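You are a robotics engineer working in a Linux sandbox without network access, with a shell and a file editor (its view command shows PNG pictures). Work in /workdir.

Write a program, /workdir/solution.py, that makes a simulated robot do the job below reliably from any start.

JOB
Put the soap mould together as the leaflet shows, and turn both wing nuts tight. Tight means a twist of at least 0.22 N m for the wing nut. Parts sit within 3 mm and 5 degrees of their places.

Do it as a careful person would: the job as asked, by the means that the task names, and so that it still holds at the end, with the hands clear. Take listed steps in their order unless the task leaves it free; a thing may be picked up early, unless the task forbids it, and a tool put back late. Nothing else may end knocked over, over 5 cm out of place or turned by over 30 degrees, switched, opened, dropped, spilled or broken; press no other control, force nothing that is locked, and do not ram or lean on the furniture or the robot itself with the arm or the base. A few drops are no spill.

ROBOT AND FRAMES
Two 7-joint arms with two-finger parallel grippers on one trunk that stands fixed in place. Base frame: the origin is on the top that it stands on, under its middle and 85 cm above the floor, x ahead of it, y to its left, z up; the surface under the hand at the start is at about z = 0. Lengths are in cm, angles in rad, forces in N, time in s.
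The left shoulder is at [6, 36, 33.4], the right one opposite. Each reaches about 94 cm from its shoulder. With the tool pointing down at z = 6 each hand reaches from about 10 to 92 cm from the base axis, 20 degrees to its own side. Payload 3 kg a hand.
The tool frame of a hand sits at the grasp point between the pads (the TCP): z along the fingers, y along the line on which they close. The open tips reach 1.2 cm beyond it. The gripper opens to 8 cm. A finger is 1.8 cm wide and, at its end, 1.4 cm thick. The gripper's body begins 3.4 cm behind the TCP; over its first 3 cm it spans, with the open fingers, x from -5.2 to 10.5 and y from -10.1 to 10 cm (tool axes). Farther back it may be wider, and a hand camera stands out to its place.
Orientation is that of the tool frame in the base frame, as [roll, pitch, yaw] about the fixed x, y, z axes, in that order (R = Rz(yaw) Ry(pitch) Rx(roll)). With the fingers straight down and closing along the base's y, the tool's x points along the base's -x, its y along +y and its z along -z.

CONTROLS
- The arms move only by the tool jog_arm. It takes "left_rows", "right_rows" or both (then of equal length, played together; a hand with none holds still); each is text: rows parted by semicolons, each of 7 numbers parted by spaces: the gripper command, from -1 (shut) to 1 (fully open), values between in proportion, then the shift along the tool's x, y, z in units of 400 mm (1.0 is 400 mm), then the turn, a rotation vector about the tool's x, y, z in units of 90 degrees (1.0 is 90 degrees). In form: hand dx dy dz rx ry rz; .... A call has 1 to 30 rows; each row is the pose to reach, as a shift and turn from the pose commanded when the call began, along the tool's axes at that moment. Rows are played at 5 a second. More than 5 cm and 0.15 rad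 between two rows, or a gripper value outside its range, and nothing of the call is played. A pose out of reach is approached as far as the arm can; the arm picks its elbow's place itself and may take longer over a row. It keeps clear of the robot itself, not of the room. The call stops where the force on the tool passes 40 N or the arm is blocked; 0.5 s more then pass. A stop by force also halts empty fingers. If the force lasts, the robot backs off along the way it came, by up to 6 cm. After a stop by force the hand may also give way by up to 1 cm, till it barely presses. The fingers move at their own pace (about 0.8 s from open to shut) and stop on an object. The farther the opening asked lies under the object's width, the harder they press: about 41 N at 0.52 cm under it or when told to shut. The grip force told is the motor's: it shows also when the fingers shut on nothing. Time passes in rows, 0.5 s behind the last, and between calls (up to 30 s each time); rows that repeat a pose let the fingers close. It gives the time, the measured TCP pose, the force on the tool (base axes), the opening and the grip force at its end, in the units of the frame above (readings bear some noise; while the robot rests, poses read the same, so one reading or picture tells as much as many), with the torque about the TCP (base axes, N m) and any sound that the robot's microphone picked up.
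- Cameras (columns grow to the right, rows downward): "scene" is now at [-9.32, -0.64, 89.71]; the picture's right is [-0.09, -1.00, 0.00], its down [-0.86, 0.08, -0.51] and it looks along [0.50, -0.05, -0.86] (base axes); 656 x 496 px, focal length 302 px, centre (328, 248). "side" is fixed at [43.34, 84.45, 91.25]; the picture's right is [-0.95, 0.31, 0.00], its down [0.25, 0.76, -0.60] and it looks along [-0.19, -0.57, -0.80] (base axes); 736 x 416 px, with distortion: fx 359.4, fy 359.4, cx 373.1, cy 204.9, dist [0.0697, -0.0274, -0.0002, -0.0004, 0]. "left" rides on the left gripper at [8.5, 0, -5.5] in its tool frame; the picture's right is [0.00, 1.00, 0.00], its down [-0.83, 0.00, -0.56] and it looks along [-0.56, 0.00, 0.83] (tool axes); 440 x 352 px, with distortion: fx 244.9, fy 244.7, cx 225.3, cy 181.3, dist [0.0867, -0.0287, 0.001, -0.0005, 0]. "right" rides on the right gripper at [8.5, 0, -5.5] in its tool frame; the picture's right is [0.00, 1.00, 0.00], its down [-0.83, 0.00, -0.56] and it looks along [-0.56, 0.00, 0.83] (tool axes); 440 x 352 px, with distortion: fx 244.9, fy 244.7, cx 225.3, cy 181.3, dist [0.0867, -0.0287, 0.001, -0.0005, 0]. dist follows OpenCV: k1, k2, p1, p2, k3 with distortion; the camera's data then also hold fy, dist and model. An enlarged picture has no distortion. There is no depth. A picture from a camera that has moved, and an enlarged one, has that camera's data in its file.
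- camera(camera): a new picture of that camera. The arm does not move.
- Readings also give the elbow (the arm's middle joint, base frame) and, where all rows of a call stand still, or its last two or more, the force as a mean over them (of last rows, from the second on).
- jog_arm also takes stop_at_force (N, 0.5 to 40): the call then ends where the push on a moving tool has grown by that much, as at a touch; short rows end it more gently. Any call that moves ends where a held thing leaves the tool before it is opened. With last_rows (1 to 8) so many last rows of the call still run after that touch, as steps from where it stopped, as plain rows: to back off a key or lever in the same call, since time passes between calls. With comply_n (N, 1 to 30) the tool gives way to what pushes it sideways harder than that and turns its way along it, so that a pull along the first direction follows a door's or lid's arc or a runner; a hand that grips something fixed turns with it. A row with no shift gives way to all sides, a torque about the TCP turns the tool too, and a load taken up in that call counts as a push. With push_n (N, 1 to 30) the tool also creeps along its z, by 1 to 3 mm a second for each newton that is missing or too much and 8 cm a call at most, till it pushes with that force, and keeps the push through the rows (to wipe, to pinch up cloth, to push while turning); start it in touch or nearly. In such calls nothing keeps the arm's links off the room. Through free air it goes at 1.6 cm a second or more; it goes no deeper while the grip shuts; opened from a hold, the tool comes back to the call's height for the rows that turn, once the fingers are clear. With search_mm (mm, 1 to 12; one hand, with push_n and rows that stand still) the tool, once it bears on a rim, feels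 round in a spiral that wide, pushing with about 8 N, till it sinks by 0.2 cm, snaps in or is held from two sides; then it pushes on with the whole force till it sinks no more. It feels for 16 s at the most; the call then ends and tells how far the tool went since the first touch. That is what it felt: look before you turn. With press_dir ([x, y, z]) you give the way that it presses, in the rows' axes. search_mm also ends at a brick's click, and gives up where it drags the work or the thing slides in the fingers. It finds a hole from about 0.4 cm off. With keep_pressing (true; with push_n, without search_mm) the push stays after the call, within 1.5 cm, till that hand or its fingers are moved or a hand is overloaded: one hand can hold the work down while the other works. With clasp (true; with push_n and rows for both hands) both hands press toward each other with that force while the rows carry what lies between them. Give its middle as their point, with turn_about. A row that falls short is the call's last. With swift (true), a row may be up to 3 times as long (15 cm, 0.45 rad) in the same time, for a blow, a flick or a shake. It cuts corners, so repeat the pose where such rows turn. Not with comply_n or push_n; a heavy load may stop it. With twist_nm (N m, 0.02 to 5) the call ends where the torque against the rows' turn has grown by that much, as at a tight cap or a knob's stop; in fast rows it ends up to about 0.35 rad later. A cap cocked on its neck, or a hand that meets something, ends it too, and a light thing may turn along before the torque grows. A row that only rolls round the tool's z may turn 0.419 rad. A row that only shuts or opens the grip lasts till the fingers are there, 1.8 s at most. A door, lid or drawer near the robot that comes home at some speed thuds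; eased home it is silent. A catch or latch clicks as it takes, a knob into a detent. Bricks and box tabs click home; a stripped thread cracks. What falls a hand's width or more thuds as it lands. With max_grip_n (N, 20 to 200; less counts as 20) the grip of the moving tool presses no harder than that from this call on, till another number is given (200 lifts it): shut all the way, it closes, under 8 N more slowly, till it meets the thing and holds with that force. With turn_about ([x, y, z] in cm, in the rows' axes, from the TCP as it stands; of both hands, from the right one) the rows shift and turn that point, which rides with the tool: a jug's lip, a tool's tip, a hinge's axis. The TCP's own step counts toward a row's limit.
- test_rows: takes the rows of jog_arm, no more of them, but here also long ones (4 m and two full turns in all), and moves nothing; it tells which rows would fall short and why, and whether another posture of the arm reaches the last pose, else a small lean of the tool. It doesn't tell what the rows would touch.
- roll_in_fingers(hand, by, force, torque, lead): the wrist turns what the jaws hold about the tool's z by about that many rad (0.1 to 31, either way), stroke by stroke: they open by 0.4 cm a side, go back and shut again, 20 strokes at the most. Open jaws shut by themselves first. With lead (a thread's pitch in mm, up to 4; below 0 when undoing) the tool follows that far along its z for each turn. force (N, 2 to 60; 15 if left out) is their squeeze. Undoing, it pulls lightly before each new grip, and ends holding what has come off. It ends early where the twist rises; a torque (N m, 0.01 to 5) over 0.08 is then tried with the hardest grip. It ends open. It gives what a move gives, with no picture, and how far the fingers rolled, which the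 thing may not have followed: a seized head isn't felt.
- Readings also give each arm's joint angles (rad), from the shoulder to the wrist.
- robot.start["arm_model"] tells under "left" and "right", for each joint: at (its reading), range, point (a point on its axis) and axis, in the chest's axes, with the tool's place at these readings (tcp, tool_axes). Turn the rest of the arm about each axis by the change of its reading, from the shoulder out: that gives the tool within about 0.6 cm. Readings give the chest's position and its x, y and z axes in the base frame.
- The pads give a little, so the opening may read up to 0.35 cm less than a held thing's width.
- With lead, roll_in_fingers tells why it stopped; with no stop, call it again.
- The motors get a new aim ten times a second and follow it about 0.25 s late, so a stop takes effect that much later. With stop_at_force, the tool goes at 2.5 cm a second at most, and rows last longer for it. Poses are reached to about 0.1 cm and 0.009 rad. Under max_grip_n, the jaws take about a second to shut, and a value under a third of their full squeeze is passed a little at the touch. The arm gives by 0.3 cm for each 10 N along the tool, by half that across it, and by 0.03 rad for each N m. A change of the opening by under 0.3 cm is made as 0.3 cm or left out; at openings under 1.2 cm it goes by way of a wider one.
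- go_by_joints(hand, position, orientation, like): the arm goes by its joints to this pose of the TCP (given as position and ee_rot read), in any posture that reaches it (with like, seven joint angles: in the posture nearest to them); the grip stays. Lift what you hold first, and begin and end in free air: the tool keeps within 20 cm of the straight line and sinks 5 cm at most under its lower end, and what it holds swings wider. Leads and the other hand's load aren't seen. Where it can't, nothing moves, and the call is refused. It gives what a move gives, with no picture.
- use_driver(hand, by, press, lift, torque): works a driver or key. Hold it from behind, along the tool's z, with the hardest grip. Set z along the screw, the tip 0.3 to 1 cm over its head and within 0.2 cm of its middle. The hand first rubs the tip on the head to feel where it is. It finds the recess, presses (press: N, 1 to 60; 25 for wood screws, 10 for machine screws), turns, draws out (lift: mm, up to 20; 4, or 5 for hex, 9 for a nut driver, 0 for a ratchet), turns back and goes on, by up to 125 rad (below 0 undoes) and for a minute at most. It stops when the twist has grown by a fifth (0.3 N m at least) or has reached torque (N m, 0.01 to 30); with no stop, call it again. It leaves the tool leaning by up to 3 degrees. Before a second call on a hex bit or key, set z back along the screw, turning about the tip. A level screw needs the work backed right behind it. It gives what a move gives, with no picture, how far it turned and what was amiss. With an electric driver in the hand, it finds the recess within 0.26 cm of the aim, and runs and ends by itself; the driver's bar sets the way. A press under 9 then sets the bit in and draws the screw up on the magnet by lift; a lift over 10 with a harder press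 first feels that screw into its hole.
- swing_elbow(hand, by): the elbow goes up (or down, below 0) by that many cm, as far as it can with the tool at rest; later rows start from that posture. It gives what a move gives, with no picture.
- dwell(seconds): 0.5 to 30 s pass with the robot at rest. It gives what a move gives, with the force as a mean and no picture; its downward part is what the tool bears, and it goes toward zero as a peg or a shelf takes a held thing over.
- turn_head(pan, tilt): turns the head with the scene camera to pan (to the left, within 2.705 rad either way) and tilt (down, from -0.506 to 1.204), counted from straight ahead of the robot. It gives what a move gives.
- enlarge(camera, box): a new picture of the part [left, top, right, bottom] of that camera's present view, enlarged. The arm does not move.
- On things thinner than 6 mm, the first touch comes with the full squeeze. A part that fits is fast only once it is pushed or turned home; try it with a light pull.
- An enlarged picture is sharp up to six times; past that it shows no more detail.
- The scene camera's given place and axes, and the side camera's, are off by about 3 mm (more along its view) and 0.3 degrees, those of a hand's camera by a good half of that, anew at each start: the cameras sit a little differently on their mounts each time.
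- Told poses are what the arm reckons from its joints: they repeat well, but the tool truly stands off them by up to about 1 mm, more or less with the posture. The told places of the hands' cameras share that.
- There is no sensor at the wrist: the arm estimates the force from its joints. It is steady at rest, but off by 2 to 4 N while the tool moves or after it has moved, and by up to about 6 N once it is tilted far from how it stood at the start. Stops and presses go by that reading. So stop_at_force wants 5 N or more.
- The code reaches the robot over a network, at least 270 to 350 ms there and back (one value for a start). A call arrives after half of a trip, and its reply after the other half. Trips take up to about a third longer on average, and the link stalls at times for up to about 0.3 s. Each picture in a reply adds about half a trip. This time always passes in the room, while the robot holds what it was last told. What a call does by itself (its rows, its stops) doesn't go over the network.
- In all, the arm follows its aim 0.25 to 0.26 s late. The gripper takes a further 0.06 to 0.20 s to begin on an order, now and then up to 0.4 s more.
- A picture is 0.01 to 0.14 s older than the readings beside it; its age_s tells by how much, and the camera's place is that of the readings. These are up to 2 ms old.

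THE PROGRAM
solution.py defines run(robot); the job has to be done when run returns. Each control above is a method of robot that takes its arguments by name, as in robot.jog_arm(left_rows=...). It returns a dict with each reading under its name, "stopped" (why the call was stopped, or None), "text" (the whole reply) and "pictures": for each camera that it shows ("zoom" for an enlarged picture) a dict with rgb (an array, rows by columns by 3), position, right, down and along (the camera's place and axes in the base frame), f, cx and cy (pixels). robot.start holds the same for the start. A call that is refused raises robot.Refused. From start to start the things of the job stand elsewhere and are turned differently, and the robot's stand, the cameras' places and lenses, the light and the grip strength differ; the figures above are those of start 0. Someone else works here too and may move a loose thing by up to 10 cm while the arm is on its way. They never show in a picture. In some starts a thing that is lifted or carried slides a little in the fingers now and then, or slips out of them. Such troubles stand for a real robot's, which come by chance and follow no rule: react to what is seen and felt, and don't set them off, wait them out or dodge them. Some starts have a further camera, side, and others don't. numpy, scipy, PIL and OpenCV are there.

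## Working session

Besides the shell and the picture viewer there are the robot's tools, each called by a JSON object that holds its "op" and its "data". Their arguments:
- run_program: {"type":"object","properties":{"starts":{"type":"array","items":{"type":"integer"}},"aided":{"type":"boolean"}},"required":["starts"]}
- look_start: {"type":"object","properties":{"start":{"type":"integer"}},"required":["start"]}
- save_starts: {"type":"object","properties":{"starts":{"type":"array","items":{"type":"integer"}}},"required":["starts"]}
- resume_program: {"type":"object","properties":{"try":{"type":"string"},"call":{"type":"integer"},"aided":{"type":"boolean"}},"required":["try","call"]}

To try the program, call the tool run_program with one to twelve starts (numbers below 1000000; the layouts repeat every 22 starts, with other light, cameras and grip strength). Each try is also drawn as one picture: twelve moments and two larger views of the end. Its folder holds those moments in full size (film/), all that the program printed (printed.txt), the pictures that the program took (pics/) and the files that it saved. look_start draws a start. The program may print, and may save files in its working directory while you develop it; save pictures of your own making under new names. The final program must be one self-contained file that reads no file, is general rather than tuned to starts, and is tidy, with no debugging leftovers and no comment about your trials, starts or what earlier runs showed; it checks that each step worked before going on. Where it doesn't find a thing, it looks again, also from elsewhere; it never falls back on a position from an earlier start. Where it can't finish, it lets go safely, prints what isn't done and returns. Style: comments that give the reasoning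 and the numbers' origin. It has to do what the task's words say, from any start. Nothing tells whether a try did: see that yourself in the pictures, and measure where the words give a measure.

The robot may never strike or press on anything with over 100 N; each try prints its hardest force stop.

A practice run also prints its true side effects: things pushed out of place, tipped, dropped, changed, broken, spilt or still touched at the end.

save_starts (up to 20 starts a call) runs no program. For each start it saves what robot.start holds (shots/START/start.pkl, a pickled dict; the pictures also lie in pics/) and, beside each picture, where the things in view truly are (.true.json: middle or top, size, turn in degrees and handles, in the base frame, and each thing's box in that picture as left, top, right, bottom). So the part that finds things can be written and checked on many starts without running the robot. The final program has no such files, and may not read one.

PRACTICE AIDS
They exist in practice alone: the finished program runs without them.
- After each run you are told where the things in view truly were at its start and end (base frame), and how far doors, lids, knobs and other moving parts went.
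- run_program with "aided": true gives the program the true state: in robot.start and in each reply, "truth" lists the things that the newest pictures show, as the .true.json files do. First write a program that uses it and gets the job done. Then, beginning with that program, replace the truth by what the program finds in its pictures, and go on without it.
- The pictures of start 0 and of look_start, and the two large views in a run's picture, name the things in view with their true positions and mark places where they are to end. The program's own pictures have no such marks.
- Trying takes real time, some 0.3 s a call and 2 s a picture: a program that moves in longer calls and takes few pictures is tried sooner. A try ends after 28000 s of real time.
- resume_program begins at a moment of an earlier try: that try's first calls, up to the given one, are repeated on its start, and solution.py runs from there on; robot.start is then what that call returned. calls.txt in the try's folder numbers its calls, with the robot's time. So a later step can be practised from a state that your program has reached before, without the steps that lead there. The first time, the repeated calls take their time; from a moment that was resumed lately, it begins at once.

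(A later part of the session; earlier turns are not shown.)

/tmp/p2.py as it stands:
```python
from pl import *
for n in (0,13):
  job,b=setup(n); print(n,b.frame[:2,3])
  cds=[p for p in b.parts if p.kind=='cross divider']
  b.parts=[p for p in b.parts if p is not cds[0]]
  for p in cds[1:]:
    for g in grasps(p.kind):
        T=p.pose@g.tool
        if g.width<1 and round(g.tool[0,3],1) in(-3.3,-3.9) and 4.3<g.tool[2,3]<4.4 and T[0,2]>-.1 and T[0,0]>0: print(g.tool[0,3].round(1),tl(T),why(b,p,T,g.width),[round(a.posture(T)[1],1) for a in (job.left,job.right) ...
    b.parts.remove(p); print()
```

```bash
cd /workdir && sed -n '1,2000p' runs/033_start38/log.txt | awk '$1>=185 && $1<=300' | cut -c1-220 | grep -v -E "see_mould|look_at_hold|STATE" | head -70; echo ....; awk '$1>=430' runs/033_start38/log.txt | cut -c1-220 | head -60
```

```text
 185  310.9     fit_pose -> cross divider 0.83 [ 0.07  4.13 11.07] r[ -0.1   0.3 179.8] moved [-0.02  0.09  0.02 -0.04  0.34 -0.11] 0.0s
 185  310.9     fit_pose -> cross divider 0.83 [ 0.11  4.13 11.14] r[ -0.1  -0.1 179.8] moved [-0.07  0.09  0.09 -0.04 -0.06 -0.11] 0.0s
 185  310.9     fit_pose -> cross divider 0.84 [ 0.73  4.13 11.15] r[ -0.1  -0.2 179.8] moved [-0.69  0.09  0.1  -0.04 -0.18 -0.1 ] 0.0s
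 186  312.7     . jog l [39.16  7.5  12.93] F [-0.5 -0.6  0.8] M [-0.06  0.01  0.01] w 0.32   
 187  312.7     fit_pose -> cross divider 0.84 [-0.01  4.34  8.6 ] r[ -0.1   0.2 179.8] moved [ 0.   -0.04 -0.    0.02 -0.1   0.04] 0.0s
 187  312.7     fit_pose -> cross divider 0.84 [0.2  4.34 8.6 ] r[ -0.1   0.2 179.9] moved [-0.22 -0.04 -0.    0.02 -0.09  0.06] 0.0s
 187  312.7     fit_pose -> cross divider 0.84 [0.41 4.34 8.63] r[ -0.1  -1.5 179.8] moved [-0.42 -0.04  0.02  0.02 -1.77  0.03] 0.0s
 187  312.7     fit_pose -> MOULD 0.69 [ 0.09 -0.02  0.02] r[ 0.  -0.   0.1] moved [ 0.09 -0.02  0.02  0.02 -0.01  0.12] 0.1s
 188  314.8     . jog l [39.32  7.46 12.18] F [-0.8 -0.5  0.5] M [0.07 0.03 0.05] w 0.32   
 189  314.8     fit_pose -> cross divider 0.85 [0.12 4.15 7.96] r[   0.3   -0.1 -179.7] moved [-0.02  0.05  0.02 -0.02  0.31 -0.05] 0.0s
 189  314.8     fit_pose -> cross divider 0.83 [0.21 4.15 8.01] r[   0.3   -1.1 -179.7] moved [-0.11  0.05  0.08 -0.02 -0.66 -0.04] 0.0s
 189  314.8     fit_pose -> cross divider 0.84 [0.41 4.16 8.04] r[   0.3   -1.5 -179.7] moved [-0.31  0.05  0.1  -0.02 -1.08 -0.03] 0.0s
 189  314.8     fit_pose -> MOULD 0.69 [ 0.11 -0.06  0.04] r[ 0.  -0.   0.1] moved [ 0.11 -0.06  0.04  0.02 -0.01  0.11] 0.1s
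 190  316.6     . jog l [39.24  7.44 11.66] F [ 0.1 -0.6  0.6] M [-0.02  0.02  0.07] w 0.32   
 191  320.4     . jog l [39.39  7.4   7.04] F [ 1.  -1.1  0.4] M [-0.01  0.24  0.12] w 0.32 {'stop_at_force': 8} stopped in row 14 (left hand): TOUCH; the  
 191  320.4     lower -> 0.06 0.0s
 192  321.8     . jog l [39.39  7.4   7.03] F [ 1.  -1.   0.1] M [0.   0.25 0.12] w 1.23   
 193  324.4     . jog l [39.36  7.36 23.03] F [ 0.9 -1.2 -0.8] M [0.12 0.07 0.04] w 1.23   
 193  324.4     check_seat 
 194  324.4       fit_pose -> MOULD 0.67 [ 0.09 -0.06 -0.01] r[-0.  0. -0.] moved [ 0.09 -0.06 -0.01 -0.    0.02 -0.01] 0.1s
 194  324.4       fit_pose -> cross divider 0.89 [0.07 4.19 2.69] r[  0.1  -0.3 180. ] moved [ 0.01  0.    0.    0.12 -0.32 -0.04] 0.0s
 194  324.4     check_seat -> ok 0.1s
 194  324.4   take left cross divider c4.8 at[-7.55  0.    4.05] w0.40 tilt 0->0 from [ -1.24 -28.56   1.2 ] r[0.  0.  0.2] to [ 0.   -4.25  2.7 ] r[  0.   0. 180.]
 195  326.3     . jog l [39.37  7.35 23.01] F [ 0.8 -1.4 -0.9] M [0.14 0.07 0.05] w 1.23   
 196  330.7     . go_ l [ 22.69 -15.35  14.24] F [ 0.9 -0.8  1. ] M [0.1  0.11 0.05] w 1.23   
 197  332.5     . go_ l [ 22.71 -25.38  14.25] F [ 1.1 -0.3 -0.5] M [-0.08  0.24  0.1 ] w 1.23   
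 198  332.5     fit_pose -> cross divider 0.89 [ -1.24 -28.47   1.2 ] r[-0.  -0.   0.1] moved [ 0.    0.09 -0.   -0.03 -0.05 -0.08] 0.0s
 199  334.6     . jog l [ 22.7  -25.28   7.73] F [ 0.4 -2.2 -0.7] M [0.2  0.06 0.09] w 1.23   
 200  336.4     . jog l [ 22.67 -25.29   5.89] F [-0.5 -2.2  1.1] M [0.22 0.05 0.17] w 1.23 {'stop_at_force': 8}  
 201  338.9     . jog l [ 22.71 -25.27   5.26] F [ 0.4 -1.8  0.6] M [0.15 0.02 0.17] w 1.23 {'stop_at_force': 8}  
 202  340.3     . jog l [ 22.72 -25.28   5.28] F [ 0.5 -1.9  1. ] M [0.14 0.02 0.17] w 0.32   
 203  342.7     . jog l [ 22.76 -25.27  14.27] F [ 1.3 -2.4 -0.1] M [ 0.28  0.21 -0.01] w 0.32   
 203  342.7   put_in [ 0.   -4.25  2.7 ] r[  0.   0. 180.]
 204  344.4     . go_ l [ 25.67 -15.2   20.55] F [ 0.2 -1.8 -0.5] M [0.3  0.03 0.07] w 0.32   
 205  349.1     . go_ l [39.12 -1.14 13.22] F [-0.2 -0.9  0.2] M [ 0.12 -0.09  0.  ] w 0.32   
 206  349.1     fit_pose -> cross divider 0.84 [ 0.01 -4.33  9.16] r[ -0.1   0.4 179.8] moved [-0.03  0.1   0.02 -0.05  0.34 -0.  ] 0.0s
 206  349.1     fit_pose -> cross divider 0.82 [ 0.12 -4.33  9.15] r[ -0.1   0.  179.8] moved [-0.13  0.1   0.01 -0.05 -0.02  0.01] 0.0s
 206  349.1     fit_pose -> cross divider 0.83 [ 0.24 -4.33  9.19] r[ -0.1  -1.2 179.8] moved [-0.25  0.1   0.05 -0.05 -1.28  0.  ] 0.0s
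 207  350.8     . jog l [39.16 -1.05 12.59] F [ 0.3 -0.2  0.5] M [-0.04  0.02  0.04] w 0.32   
 208  350.8     fit_pose -> cross divider 0.85 [ 0.03 -4.22  8.61] r[ -0.1   0.1 179.8] moved [-0.01 -0.02  0.01  0.01  0.18 -0.08] 0.0s
 208  350.8     fit_pose -> cross divider 0.85 [ 0.12 -4.23  8.59] r[ -0.1  -0.2 179.8] moved [-0.1  -0.02 -0.01  0.01 -0.12 -0.07] 0.0s
 208  350.8     fit_pose -> cross divider 0.86 [ 0.24 -4.23  8.65] r[ -0.1  -1.7 179.8] moved [-0.22 -0.02  0.05  0.01 -1.56 -0.08] 0.0s
 208  350.8     fit_pose -> MOULD 0.76 [0.13 0.01 0.05] r[-0.  0. -0.] moved [ 0.13  0.01  0.05 -0.01  0.01 -0.04] 0.0s
 209  352.9     . jog l [39.25 -0.99 11.95] F [-0.8 -2.  -0.8] M [ 0.16 -0.07  0.08] w 0.32   
 210  352.9     fit_pose -> cross divider 0.85 [ 0.12 -4.24  7.97] r[   0.    -0.  -179.9] moved [ 0.    0.02 -0.   -0.01 -0.1   0.04] 0.0s
 210  352.9     fit_pose -> cross divider 0.85 [ 0.17 -4.24  7.99] r[   0.    -0.7 -179.9] moved [-0.05  0.02  0.03 -0.01 -0.78  0.07] 0.0s
 210  352.9     fit_pose -> cross divider 0.85 [ 0.27 -4.24  8.06] r[   0.1   -2.1 -179.9] moved [-0.15  0.02  0.1  -0.01 -2.18  0.06] 0.0s
 210  352.9     fit_pose -> MOULD 0.77 [ 0.11 -0.01  0.05] r[-0.  0. -0.] moved [ 0.11 -0.01  0.05 -0.02  0.01 -0.05] 0.1s
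 211  354.7     . jog l [39.24 -0.99 11.45] F [-0.1 -0.3  0.3] M [-0.02 -0.03  0.07] w 0.32   
 212  358.5     . jog l [39.32 -1.1   6.75] F [ 0.2 -2.   0.5] M [0.21 0.01 0.12] w 0.32 {'stop_at_force': 8} stopped in row 14 (left hand): TOUCH; the  
 212  358.5     lower -> 0.01 0.0s
 213  359.9     . jog l [39.32 -1.1   6.75] F [ 0.1 -2.1  0.3] M [0.22 0.01 0.11] w 1.23   
 214  361.6     . jog l [39.3  -1.08 11.75] F [ 0.7 -0.7 -0.3] M [0.08 0.15 0.08] w 1.23   
 214  361.6     check_seat 
 215  361.6       fit_pose -> MOULD 0.75 [ 0.15 -0.02  0.03] r[-0.   0.  -0.1] moved [ 0.15 -0.02  0.03 -0.01  0.02 -0.07] 0.1s
 215  361.6       fit_pose -> cross divider 0.89 [ 0.18 -4.27  2.75] r[  -0.8    0.  -180. ] moved [-0.03 -0.01  0.02 -0.8   0.03  0.09] 0.0s
 215  361.6     check_seat -> ok 0.1s
 215  361.6   take right clamp block c2.4 at[0.  0.  4.5] w2.60 tilt 0->0 from [-13.47   9.19   0.89] r[ 0.3  0.1 90.2] to [ 0.   11.45  2.7 ] r[  0.   0. -90.]
 216  364.4     . go_ l [35.6  -0.69 19.06] F [ 0.8 -2.7 -0.1] M [0.26 0.16 0.04] w 1.23   
 217  366.7     . go_ l [34.83 24.66 27.2 ] F [ 0.6 -1.3 -1.5] M [0.15 0.08 0.01] w 1.23   
 218  368.7     . go_ l [34.04 50.05 35.33] F [-0.2 -0.8  0.3] M [ 0.1  -0.06 -0.01] w 1.23   
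 219  370.8     . go_ l [33.26 75.37 43.48] F [ 0.  -0.8 -0.3] M [ 0.04  0.01 -0.05] w 1.23   
 220  372.2     . jog r [ 33.32 -75.37  43.5 ] F [-0.9  0.4 -1.1] M [ 0.   -0.25  0.06] w 3.44   
 221  373.6     . go_ r [ 33.38 -75.38  47.53] F [-1.6  0.4 -0.5] M [-0.06 -0.12  0.03] w 3.44   
 222  376.1     . go_ r [ 30.58 -48.5   35.1 ] F [0.6 1.2 0.1] M [-0.21  0.08 -0.02] w 3.44   
 223  379.6     . go_ r [25.02  5.16 10.42] F [ 0.   0.3 -1.3] M [-0.03 -0.06 -0.02] w 3.44   
 224  381.1     . go_ r [18.14 12.45 10.43] F [-0.8  0.5 -0.5] M [ 0.05 -0.15  0.01] w 3.44   
 225  381.1     fit_pose -> clamp block 0.79 [-13.58   9.22   0.9 ] r[ 0.2  0.1 90. ] moved [ 0.03  0.11  0.01 -0.1  -0.02 -0.22] 0.0s
 226  382.8     . jog r [18.06 12.46  7.92] F [0.8 0.2 2.9] M [ 0.05 -0.07  0.07] w 3.44   
 227  384.6     . jog r [18.11 12.44  6.02] F [-2.2  2.   0.2] M [-0.09 -0.21  0.09] w 3.44 {'stop_at_force': 8}  
....
 430  824.0   . jog r [31.66 14.5  10.12] F [-1.9  1.6 -0.4] M [-0.17 -0.19  0.08] w 2.91 {'twist_nm': 0.6} stopped in row 5 (right hand): the torque grew by the amount asked; the commanded pose is  
 430  824.0   spin -> 223: roll -44 stopped in row 5 (right hand): the torque grew by the amount asked; th 0.0s
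 431  825.4   . jog r [31.69 14.52 10.16] F [-0.8 -1.  -0.3] M [ 0.19 -0.13 -0.01] w 2.22   
 432  829.5   . jog r [31.65 14.49 10.17] F [ 0.8  1.3 -0.6] M [-0.1  -0.01  0.69] w 2.32 {'twist_nm': 0.6} stopped in row 17 (right hand): the torque grew by the amount asked; the commanded pose is 
 432  829.5   spin -> 52: roll -32 stopped in row 17 (right hand): the torque grew by the amount asked; t 0.0s
 433  830.6   . jog r [31.76 14.46 10.11] F [-1.   0.3 -1.4] M [-0.04 -0.16  0.15] w 2.17  stopped in row 2 (right hand): the held thing left the tool; the commanded pose is now the 
 433  830.6   spin -> -29: roll -51 stopped in row 2 (right hand): the held thing left the tool; the comma 0.0s
 434  832.2   . jog r [31.75 14.5  10.15] F [-1.9  0.  -1.8] M [-0.02 -0.22  0.1 ] w 5.36   
 435  834.1   . jog r [31.74 14.47 13.13] F [-1.   0.2 -0.9] M [ 0.05 -0.19  0.  ] w 5.36   
 436  834.1   fit_pose -> MOULD 0.73 [ 0.06 -0.14  0.08] r[ 0.   0.  -0.3] moved [ 0.06 -0.14  0.08  0.04  0.04 -0.32] 0.1s
 436  834.1   fit_pose -> wing nut 0.72 [ 0.12 11.33  8.22] r[-0.   0.2 15. ] moved [-0.01  0.03  0.03 -0.07  0.13  3.27] 0.0s
 436  834.1   fit_pose -> wing nut 0.46 [ 0.12 11.32  8.23] r[0.  0.  1.4] moved [-0.01  0.02  0.04 -0.03 -0.03  4.69] 0.0s
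 436  834.1   fit_pose -> wing nut 0.52 [ 0.12 11.3   8.21] r[ 0.2  0.1 26.4] moved [-0.    0.01  0.02  0.1   0.12 -0.29] 0.0s
 436  834.1   fit_pose -> wing nut 0.53 [ 0.12 11.33  8.76] r[ 0.2 -0.1 15.2] moved [-0.    0.03 -0.03  0.12 -0.15  3.54] 0.0s
 436  834.1   fit_pose -> wing nut 0.33 [ 0.13 11.32  8.72] r[ 0.  -0.1 -3. ] moved [-0.    0.02 -0.07 -0.03 -0.12  0.32] 0.0s
 436  834.1   fit_pose -> wing nut 0.37 [ 0.13 11.29  8.7 ] r[ 0.1  0.1 25.8] moved [-0.   -0.01 -0.09  0.07  0.1  -0.87] 0.0s
 436  834.1 fit_next STATE wing nut [  0.   -11.45   8.7 ]
 436  834.1   plan_detour -> NONE 6.1s
 436  834.1   plan_drag -> c-0.3 2.7s
 436  834.1   drag left wing nut c-0.3 at[-0.11  2.14  1.76] w0.00 tilt -15->-15 from [-18.18 -10.85   0.76] r[78.7 -0.2 82.5] to [-19.67 -13.45   0.76] r[78.7 -0.2 82.5]
 437  846.9     . go_ r [ 32.29 -15.42  23.25] F [-0.3  2.3 -1.5] M [-0.32 -0.12  0.15] w 5.36   
 438  848.9     . go_ r [ 32.78 -45.46  33.36] F [-2.1  0.8 -0.8] M [-0.18 -0.15  0.08] w 5.36   
 439  851.3     . go_ r [ 33.29 -75.39  43.51] F [-2.1  0.3 -1.3] M [ 0.06 -0.21  0.09] w 5.36   
 440  853.1     . jog l [33.33 75.35 43.5 ] F [ 0.6 -0.7 -0.6] M [-0.05  0.05  0.15] w 0.0   
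 441  854.7     . go_ l [33.31 75.34 53.56] F [1.2 0.1 0.3] M [-0.01  0.15 -0.09] w 0.0   
 442  857.5     . go_ l [27.08 35.24 35.26] F [ 1.  -0.7 -0.3] M [ 0.1   0.2  -0.05] w 0.0   
 443  860.8     . go_ l [20.78 -4.8  17.02] F [ 1.6  0.4 -1.1] M [0.   0.24 0.09] w 0.0   
 444  862.5     . go_ l [14.7  -7.95  8.27] F [ 2.3 -1.1  0.2] M [0.09 0.25 0.01] w 0.0   
 445  862.5     fit_pose -> wing nut 0.69 [-18.11 -10.67   0.76] r[78.6 -0.5 83.4] moved [ 0.19 -0.01  0.05 -0.1   0.9   0.44] 0.0s
 446  864.3     . jog l [14.78 -7.71  5.76] F [ 0.5 -0.6  1. ] M [-0.11  0.07 -0.04] w 0.0   
 447  866.1     . jog l [14.73 -7.78  3.78] F [0.2 0.5 0.8] M [-0.16  0.07  0.14] w 0.0 {'stop_at_force': 8}  
 448  869.5     . jog l [14.75 -7.81  2.96] F [ 1.  -0.4  0.8] M [-0.07  0.05  0.  ] w 0.0 {'stop_at_force': 8} stopped in row 13 (left hand): TOUCH; the  
 449  872.2     . jog l [ 13.33 -10.29   2.72] F [3.3 0.  7.7] M [0.21 0.27 0.05] w 0.0 {'push_n': 7, 'press_dir': [0.26, 0.0, 0.97]}  
 450  873.8     . jog l [ 13.25 -10.27   7.55] F [0.7 0.4 0.4] M [-0.05  0.09 -0.04] w 0.0   
 451  876.7   . go_ l [ 16.22 -16.23  10.33] F [ 1.8 -0.5  0.6] M [-0.15  0.17 -0.02] w 0.0   
 453  880.4   . go_ l [19.23 -5.81  9.83] F [ 0.5 -1.2 -0.5] M [0.04 0.02 0.02] w 0.0   
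 454  880.4   recognise wing nut [ 13.1  -10.15   0.74]
 454  880.4   recognise -> 0.72 [-19.11 -12.27   0.89] r[ 89.1 -16.   78.2] 1.4s
 454  880.4 fit_next STATE wing nut [  0.   -11.45   8.7 ]
 454  880.4   plan_detour -> NONE 4.8s
 454  880.4   plan_drag -> c-2.4 2.6s
 454  880.4   drag right wing nut c-2.4 at[0.52 2.14 1.36] w0.00 tilt -15->-15 from [-19.11 -12.27   0.78] r[ 89.1 -16.   78.2] to [-22.13  -7.08   0.78] r[ 89.1 -16.   78.2]
 455  891.3     . go_ l [23.56 -3.51 17.94] F [-0.6 -1.9 -1.6] M [ 0.17  0.04 -0.01] w 0.0   
 456  894.4     . go_ l [28.47 35.96 35.68] F [ 2.8 -0.9 -0.1] M [0.08 0.18 0.02] w 0.0   
 457  897.1     . go_ l [33.3  75.38 53.5 ] F [ 1.  -1.9  0.2] M [0.23 0.13 0.09] w 0.0   
 458  898.6     . go_ l [33.31 75.36 43.49] F [ 2.7 -0.5  0.9] M [0.03 0.34 0.11] w 0.0   
 459  900.4     . jog r [ 33.32 -75.34  43.5 ] F [-1.4 -0.2 -1.3] M [ 0.13 -0.13 -0.03] w 0.0   
 460  902.9     . go_ r [ 31.99 -45.17  38.08] F [-0.4 -1.  -1.8] M [ 0.1  -0.12  0.07] w 0.0   
 461  904.7     . go_ r [ 31.01 -27.11  35.69] F [ 0.1 -1.9 -1.2] M [ 0.09 -0.13  0.19] w 0.0   
 462  907.5     . go_ r [18.31 -0.43 10.55] F [-0.7 -0.1  0. ] M [ 0.04 -0.1   0.11] w 0.0   
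 463  909.3     . go_ r [13.77 -9.37  8.  ] F [-1.2 -0.8  0.2] M [ 0.05 -0.1   0.09] w 0.0   
 464  909.3     fit_pose -> wing nut 0.69 [-19.16 -12.23   0.78] r[ 89.3 -15.9  78. ] moved [ 0.03 -0.   -0.07  0.2  -0.15 -0.1 ] 0.0s
 465  911.0     . jog r [13.67 -9.35  5.55] F [-0.4  2.2  1. ] M [-0.22 -0.24  0.04] w 0.0   
 466  912.9     . jog r [13.73 -9.38  3.6 ] F [-1.8  0.7 -2. ] M [-0.15 -0.14  0.05] w 0.0 {'stop_at_force': 8}  
 467  916.0     . jog r [13.71 -9.34  2.8 ] F [-2.4  0.1  0.6] M [ 0.04 -0.23  0.04] w 0.0 {'stop_at_force': 8} stopped in row 11 (right hand): TOUCH; the 
 468  920.0     . jog r [10.72 -4.24  2.8 ] F [-0.2 -0.6  6.2] M [-0.23 -0.27 -0.05] w 0.0 {'push_n': 7, 'press_dir': [0.26, -0.01, 0.97]}  
 469  921.6     . jog r [10.71 -4.12  7.67] F [-3.3  0.1 -0.6] M [-0.01 -0.48 -0.07] w 0.0   
 470  926.5   . go_ r [21.28 -0.68 17.88] F [ 0.  -1.4  0.6] M [ 0.08 -0.16  0.  ] w 0.0   
 471  927.9   . go_ r [15.53 -1.16  9.86] F [-1.  -0.2  1.4] M [-0.07 -0.24  0.05] w 0.0   
 473  930.2   . go_ r [16.59 -8.39  9.86] F [-0.6  1.1 -0.4] M [-0.18 -0.16  0.18] w 0.0   
```

View /workdir/runs/033_start38/film.png

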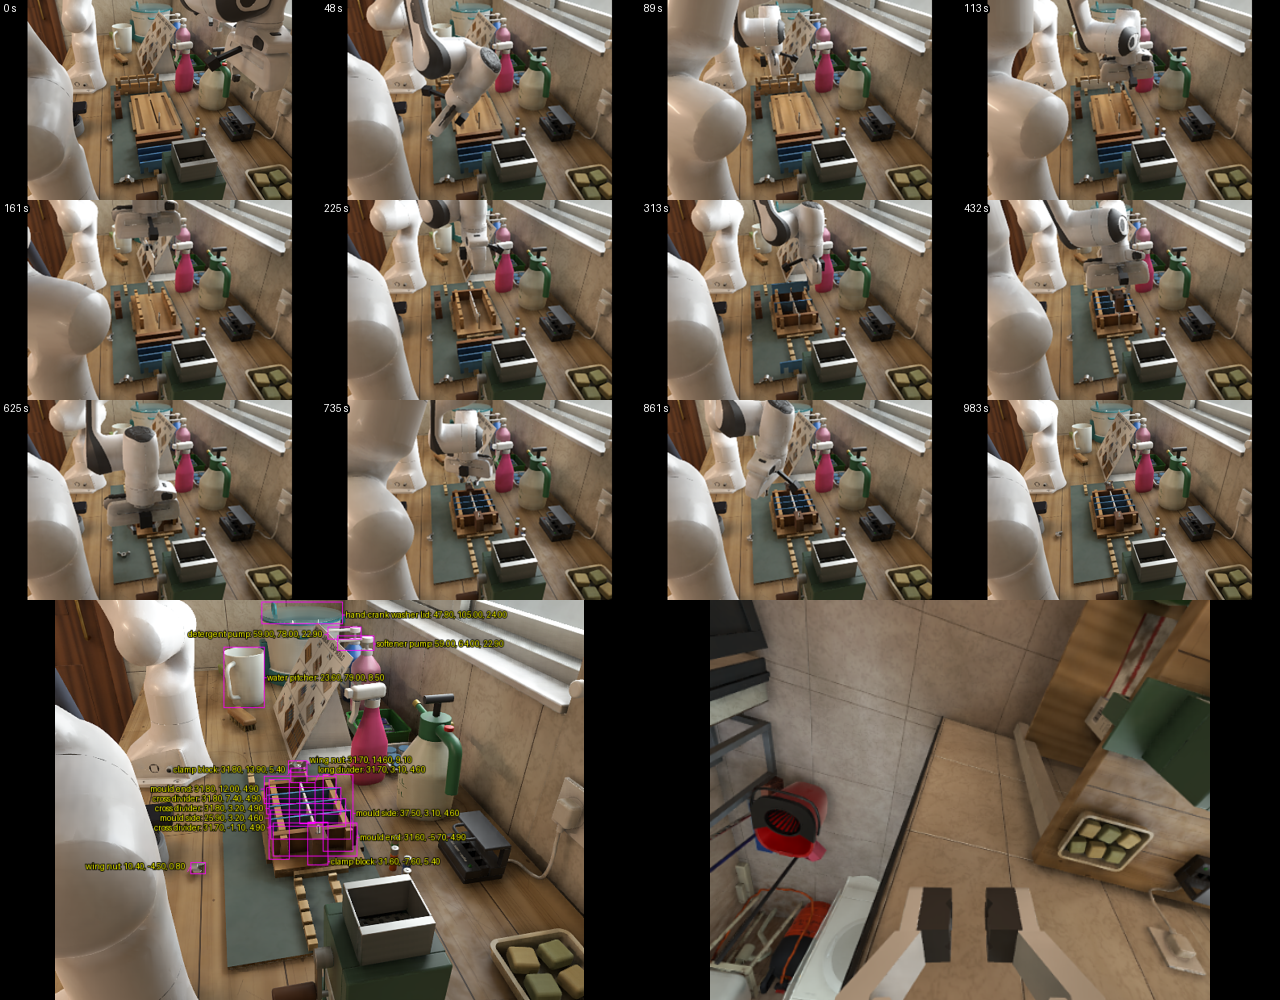

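```bash
cd /workdir && W=220 dev/lg 033_start38 0 432 | grep -v spin | tail -40; cat dev/p2.py; cat dev/pl.py; cat dev/tp.py
```

```text
 18 38.8 recognise -> 0.78 [-13.55 9.27 0.92] r[ 0.3 0.1 90.1] 1.3s
 22 44.4 recognise -> 0.78 [-13.53 1.3 0.92] r[ 0.2 -0. 90.1] 1.8s
 26 51.2 recognise -> 0.73 [-18.32 -10.76 0.66] r[78.7 -0.2 82.3] 1.2s
 31 61.8 recognise -> 0.70 [-12.57 -29.2 1.65] r[ 88.5 0.7 -15.5] 1.3s
 41 83.5 take right side c0.7 at[-2.1 0. 4.65] w1.20 tilt 0->0 from [-3.36 17.68 1.2 ] r[0. 0. 0.2] to [5.8 0. 2.1] r[ 0. 0. -90.]
 62 113.0 take right side c1.8 at[-2.1 0. 4.65] w1.20 tilt 0->0 from [-3.39 25.53 1.2 ] r[0. 0. 0.2] to [-5.8 -0. 2.1] r[ 0. 0. 90.]
 83 144.2 take right long divider c0.9 at[-2.1 0. 4.65] w0.40 tilt 0->0 from [-3.37 21.61 1.2 ] r[0. 0. 0.2] to [-0. 0. 2.1] r[ 0. 0. -90.]
 103 172.9 take left end c4.2 at[-3.3 0. 4.05] w1.20 tilt 0->0 from [ -1.28 -16.93 1.2 ] r[0. 0. 0.2] to [-0. 8.9 2.7] r[ 0. 0. 180.]
 130 221.3 take left end c2.5 at[-3.3 0. 4.05] w1.20 tilt 0->0 from [ -1.27 -20.23 1.2 ] r[0. 0. 0.2] to [-0. -8.9 2.7] r[0. 0. 0.]
 151 255.7 take left cross divider c2.4 at[2.7 0. 4.05] w0.40 tilt 0->0 from [ -1.26 -23.15 1.2 ] r[0. 0. 0.2] to [-0. 0. 2.7] r[0. 0. 0.]
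 172 289.8 take left cross divider c5.9 at[-7.55 0. 4.35] w0.40 tilt 0->0 from [ -1.25 -25.85 1.2 ] r[0. 0. 0.2] to [-0. 4.25 2.7 ] r[ 0. 0. 180.]
 194 324.4 take left cross divider c4.8 at[-7.55 0. 4.05] w0.40 tilt 0->0 from [ -1.24 -28.56 1.2 ] r[0. 0. 0.2] to [ 0. -4.25 2.7 ] r[ 0. 0. 180.]
 215 361.6 take right clamp block c2.4 at[0. 0. 4.5] w2.60 tilt 0->0 from [-13.47 9.19 0.89] r[ 0.3 0.1 90.2] to [ 0. 11.45 2.7 ] r[ 0. 0. -90.]
 243 412.4 take right clamp block c3.3 at[0.21 0. 5.06] w2.60 tilt 20->20 from [-13.43 1.22 0.88] r[ 0.2 -0. 90.3] to [ -0. -11.45 2.7 ] r[ 0. 0. 90.]
 269 449.9 recognise -> 0.65 [-12.66 -29.26 1.59] r[ 91.5 -14.8 -15.3] 1.3s
 269 449.9 take left nut c24.4 at[0.21 0.73 1.96] w4.05 tilt 29->30 from [-12.66 -29.26 1.68] r[ 91.5 -14.8 -15.3] to [-10. -19.96 1.68] r[ 90. -16. 0.2]
 279 495.2 recover SETBACK the nut was not found by the fingers
 286 508.8 recognise -> 0.69 [-12.56 -29.28 1.59] r[ 89.1 -15.1 -15.2] 1.2s
 286 508.8 take left nut c24.8 at[0.21 0.73 1.96] w4.05 tilt 31->30 from [-12.56 -29.28 1.68] r[ 89.1 -15.1 -15.2] to [-10. -19.96 1.68] r[ 90. -16. 0.2]
 295 540.1 set_down [-10. -19.96 1.68] r[ 90. -16. 0.2]
 308 559.8 recognise -> 0.67 [-10.13 -20.23 1.65] r[ 88.4 -16. -1. ] 1.6s
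 308 559.8 take left nut c14.0 at[0.18 0.62 1.77] w4.05 tilt -18->40 from [-10.13 -20.23 1.68] r[ 88.4 -16. -1. ] to [-12.74 -20.55 1.28] r[ 29. -7.9 -15.8]
 316 591.5 set_down [-12.74 -20.55 1.28] r[ 29. -7.9 -15.8]
 317 593.1 REFUSED go_by_joints it found no way there; nothing moved
 318 594.9 REFUSED go_by_joints it found no way there; nothing moved
 331 619.9 recognise -> 0.67 [-13.04 -20.65 0.91] r[ -0.3 -0.4 173.7] 1.5s
 331 619.9 take left nut c3.1 at[0. 0.32 2.01] w4.10 tilt 10->10 from [-13.04 -20.65 0.89] r[ -0.3 -0.4 173.7] to [-0. 11.45 8.7 ] r[ 0. 0. 60.]
 353 662.6 tighten STATE nut
from pl import *
def stuck(job,p,n=4):
    b=job.bench; print(' ',p.kind,p.middle,(p.middle-b.frame[:3,3])[:2],'X',p.pose[:3,0],'Z',p.pose[:3,2]); ways=ways_to_hold(b,p,p.pose)
    ok=[(c,g,[round(float(a.approach(p.pose@g.tool)[1]),1) for a in(job.left,job.right)]) for c,g in ways]
    print('   ways',len(ways),'reach',[(g.width,tl(p.pose@g.tool),round(c,1),r) for c,g,r in ok if min(r)<99][:12],'unreach',sorted({(g.width,tl(p.pose@g.tool)) for c,g,r in ok if min(r)>99}))
    for w in {g.width for g in grasps(p.kind)}:
        gs=[g for g in grasps(p.kind) if g.width==w and slant(g.tool,p.pose)<1.5]
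        if not gs: continue
        H=np.array([p.pose@g.tool@hand_boxes(opening_for(w)) for g in gs]); ob=b.boxes((p,))
        f=clearance(H[:,:6],ob)-.04; bd=clearance(H[:,6:],ob)-.3
        for k in np.argsort(-np.minimum(f,bd))[:2]: print('    ',w,tl(p.pose@gs[k].tool),gs[k].tool[:3,3],why(b,p,p.pose@gs[k].tool,w))
if __name__=='__main__':
  for n,k in((1,10),(5,10),(9,10),(12,10),(15,10),(16,10),(3,9),(7,9),(6,9),(18,4)):
    job,b=setup(n); advance(job,k); print('==',n)
    for p in job.loose(LEAFLET[k][0]):
        stuck(job,p)
from ds import *
import mock0,os
def setup(n):
    f=f'/workdir/dev/cache_{n}.pkl'
    if not os.path.exists(f):
        d=cal(n); job=Job(mock0.Mock(n)); b=job.bench; b.frame=d['frame']; b.parts=bench_of(d).parts
        groups={}
        for t,s,p in d['pics']:
            if t[0]=='part': groups.setdefault((t[1],tuple(t[2])),[]).append(p)
        for (kind,m),ps in groups.items():
            w,q=recognise(kind,ps,np.array(m),b); w[2,3]+=(b.floor(carry(w,SHAPES[kind].corners))-carry(w,SHAPES[kind].corners)[:,2]).max(); b.parts.append(Part(kind,w))
        for k,t in d['parts']:
            if k=='clamp block' and not any(np.linalg.norm(p.middle-t['centre'])<1.5 for p in b.parts): b.parts.append(Part(k,guess_of(k,t)))
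        pickle.dump((b.frame,[(p.kind,p.pose) for p in b.parts]),open(f,'wb'))
    job=Job(mock0.Mock(n)); job.bench.frame,ps=pickle.load(open(f,'rb')); job.bench.parts=[Part(*p) for p in ps]
    for p in job.bench.parts:
        if p.kind=='wing nut' and abs(p.pose[2,2])<.2 and abs(p.pose[2,0])<.05:
            p.pose=p.pose@turn(Z,NUT_ROLL*int(os.environ.get('R',1))); c=carry(p.pose,p.shape.corners); p.pose[2,3]+=(job.bench.floor(c)-c[:,2]).max()
    return job,job.bench
tl=lambda T: round(np.arctan2(T[2,0],-T[2,2])/DEG)
def why(b,part,T,w):
    ob=b.boxes((part,)); out=[]
    c=np.min([[clearance(ob[:,None],h[None]) for h in lifted(T,z)@hand_boxes(opening_for(w))] for z in(0,1.5,3,5)],0)
    for nm,cc,o in(('f',c[:6],0),('b',c[6:],6)):
        i,j=np.unravel_index(cc.argmin(),cc.shape); out.append(f"{nm}{i+o}:{cc.min():.2f}@{(ob[j][:3,3]-b.frame[:3,3]).round().astype(int).tolist()}")
    return ' '.join(out)
def show(p):
    if p is None: return 'NONE'
    t=p.part.pose@p.grasp.tool; u=p.target@p.grasp.tool
    return f"{p.arm.side[0]} c{p.cost:.1f} s{p.grasp.tool[0,3]:.1f} w{p.grasp.width} tilt {tl(t)}->{tl(u)} up{p.target[2,2]:.2f} at {p.target[:2,3].round()}"
def advance(job,upto):
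    """seat the first `upto` steps without planning"""
    b=job.bench
    for kind,seat in LEAFLET[:upto]:
        p=max(job.loose(kind),key=lambda p:p.middle[1]); p.pose,p.seat=b.frame@seat,seat
def diag(job,part,targets,n=30):
    b=job.bench; ways=ways_to_hold(b,part,part.pose); print(' ways',len(ways)); out=[]
    for c,g in sorted(ways,key=lambda w:w[0])[:n]:
        T=part.pose@g.tool
        rs=[(len(a.chain.postures(T)),round(float(a.posture(lifted(T,6),None,T)[1]),1)) for a in (job.left,job.right)]
        s=f"  c{c:.1f} at{g.tool[:3,3]} w{g.width} tilt{tl(T)} yaw{yaw_of(T)/DEG:.0f} LR{rs}"
        for e,t in targets[:4]:
            U=t@g.tool; cr=crowding(b.boxes((part,)),[U],[g.width])[0]
            s+=' | '+(why(b,part,U,g.width) if cr==np.inf else f"{U[:2,3].round()} "+str([(len(a.chain.postures(U)),round(float(a.posture(lifted(U,8),None,U)[1]),1)) for a in (job.left,job.right)]))
        print(s)
import json
def scene(n,sign=1,R=1):
    """bench from the truth of shots/n; lying nuts' axis sign is a guess"""
    T={}
    for f in sorted(glob.glob(f'/workdir/shots/{n}/pics/*.true.json')):
        for t in json.load(open(f))['things']: T[(t['name'],tuple(t['centre']))]=t
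    cd=max([t['centre'] for t in T.values() if t['name']=='cross divider'],key=lambda c:c[1])
    job=Job(mock0.Mock(n)); b=job.bench; b.frame=shift(cd[0]+1.45,cd[1]+23.07)
    b.parts=[Part(k,b.frame@s) for k,s in SLOTS]
    for t in T.values():
        k=t['name']
        if k in('wing nut','clamp block'):
            tilt=t.get('tilt',0); w=pose(t['centre'])@turn(Z,t['yaw']*DEG)@turn(X,sign*tilt*DEG)
            if k=='wing nut' and abs(tilt-90)<4: w=w@turn(Z,R*NUT_ROLL)
            w=w@pose(-SHAPES[k].middle); c=carry(w,SHAPES[k].corners); w[2,3]+=(b.floor(c)-c[:,2]).max()
            b.parts.append(Part(k,w))
    return job,b
from ds import *
def tape(run):
    d=pickle.load(open(f'/workdir/runs/{run}/tape.pkl','rb'))
    for name,k,r in d['tape'][1:]:
        if isinstance(r,dict):
            for p in (r.get('pictures') or {}).values(): p['rgb']=cv2.imdecode(p['rgb'],1)
    return d
class Refused(Exception): pass
class End(BaseException): pass
class Replay:
    Refused=Refused
    def __init__(s,d): s.t=d['tape']; s.start=s.t[0][2]; s.i=0
    def __getattr__(s,name):
        def call(**k):
            s.i+=1
            if s.i>=len(s.t) or s.t[s.i][0]!=name: raise End(f'{s.i} {name} {k}')
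            r=s.t[s.i][2]
            if isinstance(r,str): raise Refused(r)
            return r
        return call
def job_at(run,call):
    """a Job with the state saved at that call and the readings of then"""
    d=tape(run); job=Job(Replay(d)); s=pickle.loads(d['states'][call]); n=d['resume'][0] if d['resume'] else 0
    for i,(name,k,r) in enumerate(d['tape'][1:]):
        if n>=call: break
        if isinstance(r,dict):
            n+=1; job.left.robot.i=i+1
            if name not in('enlarge','camera','test_rows'): job.left.readings.update(r)
    job.bench.frame=s['frame']
    for q in s['parts']:
        p=Part(q['kind'],q['pose']); p.__dict__.update(q); job.bench.parts.append(p)
    for a in job.arms: a.__dict__.update(s['arms'][a.side])
    return job
import os,lib
def fits(run):
    """[(call,name,args,kwargs,result,truth)] with today's classes"""
    d=pickle.load(open(f'/workdir/runs/{run}/tape.pkl','rb')); cache={}
    def back(x):
        if isinstance(x,dict):
            if 'PIC' in x:
                p=Picture.__new__(Picture); p.__dict__.update(x['v']); p.fingers=[(CUBE,f) for f in p.fingers]
                if x['PIC'] not in cache: cache[x['PIC']]=cv2.imdecode(d['pics'][x['PIC']],1).astype(np.float32)
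                p.rgb=cache[x['PIC']]; return p
            if 'SHAPE' in x: n=x['SHAPE']; return assembly(n) if isinstance(n,tuple) else SHAPES.get(n) or getattr(lib,n)
            if 'BENCH' in x:
                b=Bench(); b.frame,b.stand,ps=x['BENCH']
                for q in ps: p=Part(q['kind'],q['pose']); p.__dict__.update(q); b.parts.append(p)
                return b
        return [back(y) for y in x] if isinstance(x,list) else x
    class F:
        def __init__(s,f): s.n,s.name,s.f,s.truth=f[0],f[1],f,f[5]
        a=property(lambda s: back(s.f[2])); k=property(lambda s:{n:back(v) for n,v in s.f[3].items()}); r=property(lambda s: back(s.f[4]))
    return [F(f) for f in d['fits']]
def overlay(p,items,k=1.5):
    k=k if p.size[0]<500 else k/2
    im=cv2.resize(bgr(p),None,fx=k,fy=k,interpolation=cv2.INTER_CUBIC)
    for j,(shape,where,h) in enumerate(items):
        pts,ac=p.edges_of(shape,where,h); s=edge_support(shape,where,p,h)
        for (u,v),g in zip((p.project(carry(where,pts))+.5)*k-.5,s):
            cv2.circle(im,(int(round(u*16)),int(round(v*16))),14,[(0,255,0),(255,255,0)][j%2] if g>.2 else (0,0,255),-1,cv2.LINE_AA,4)
    return im
```

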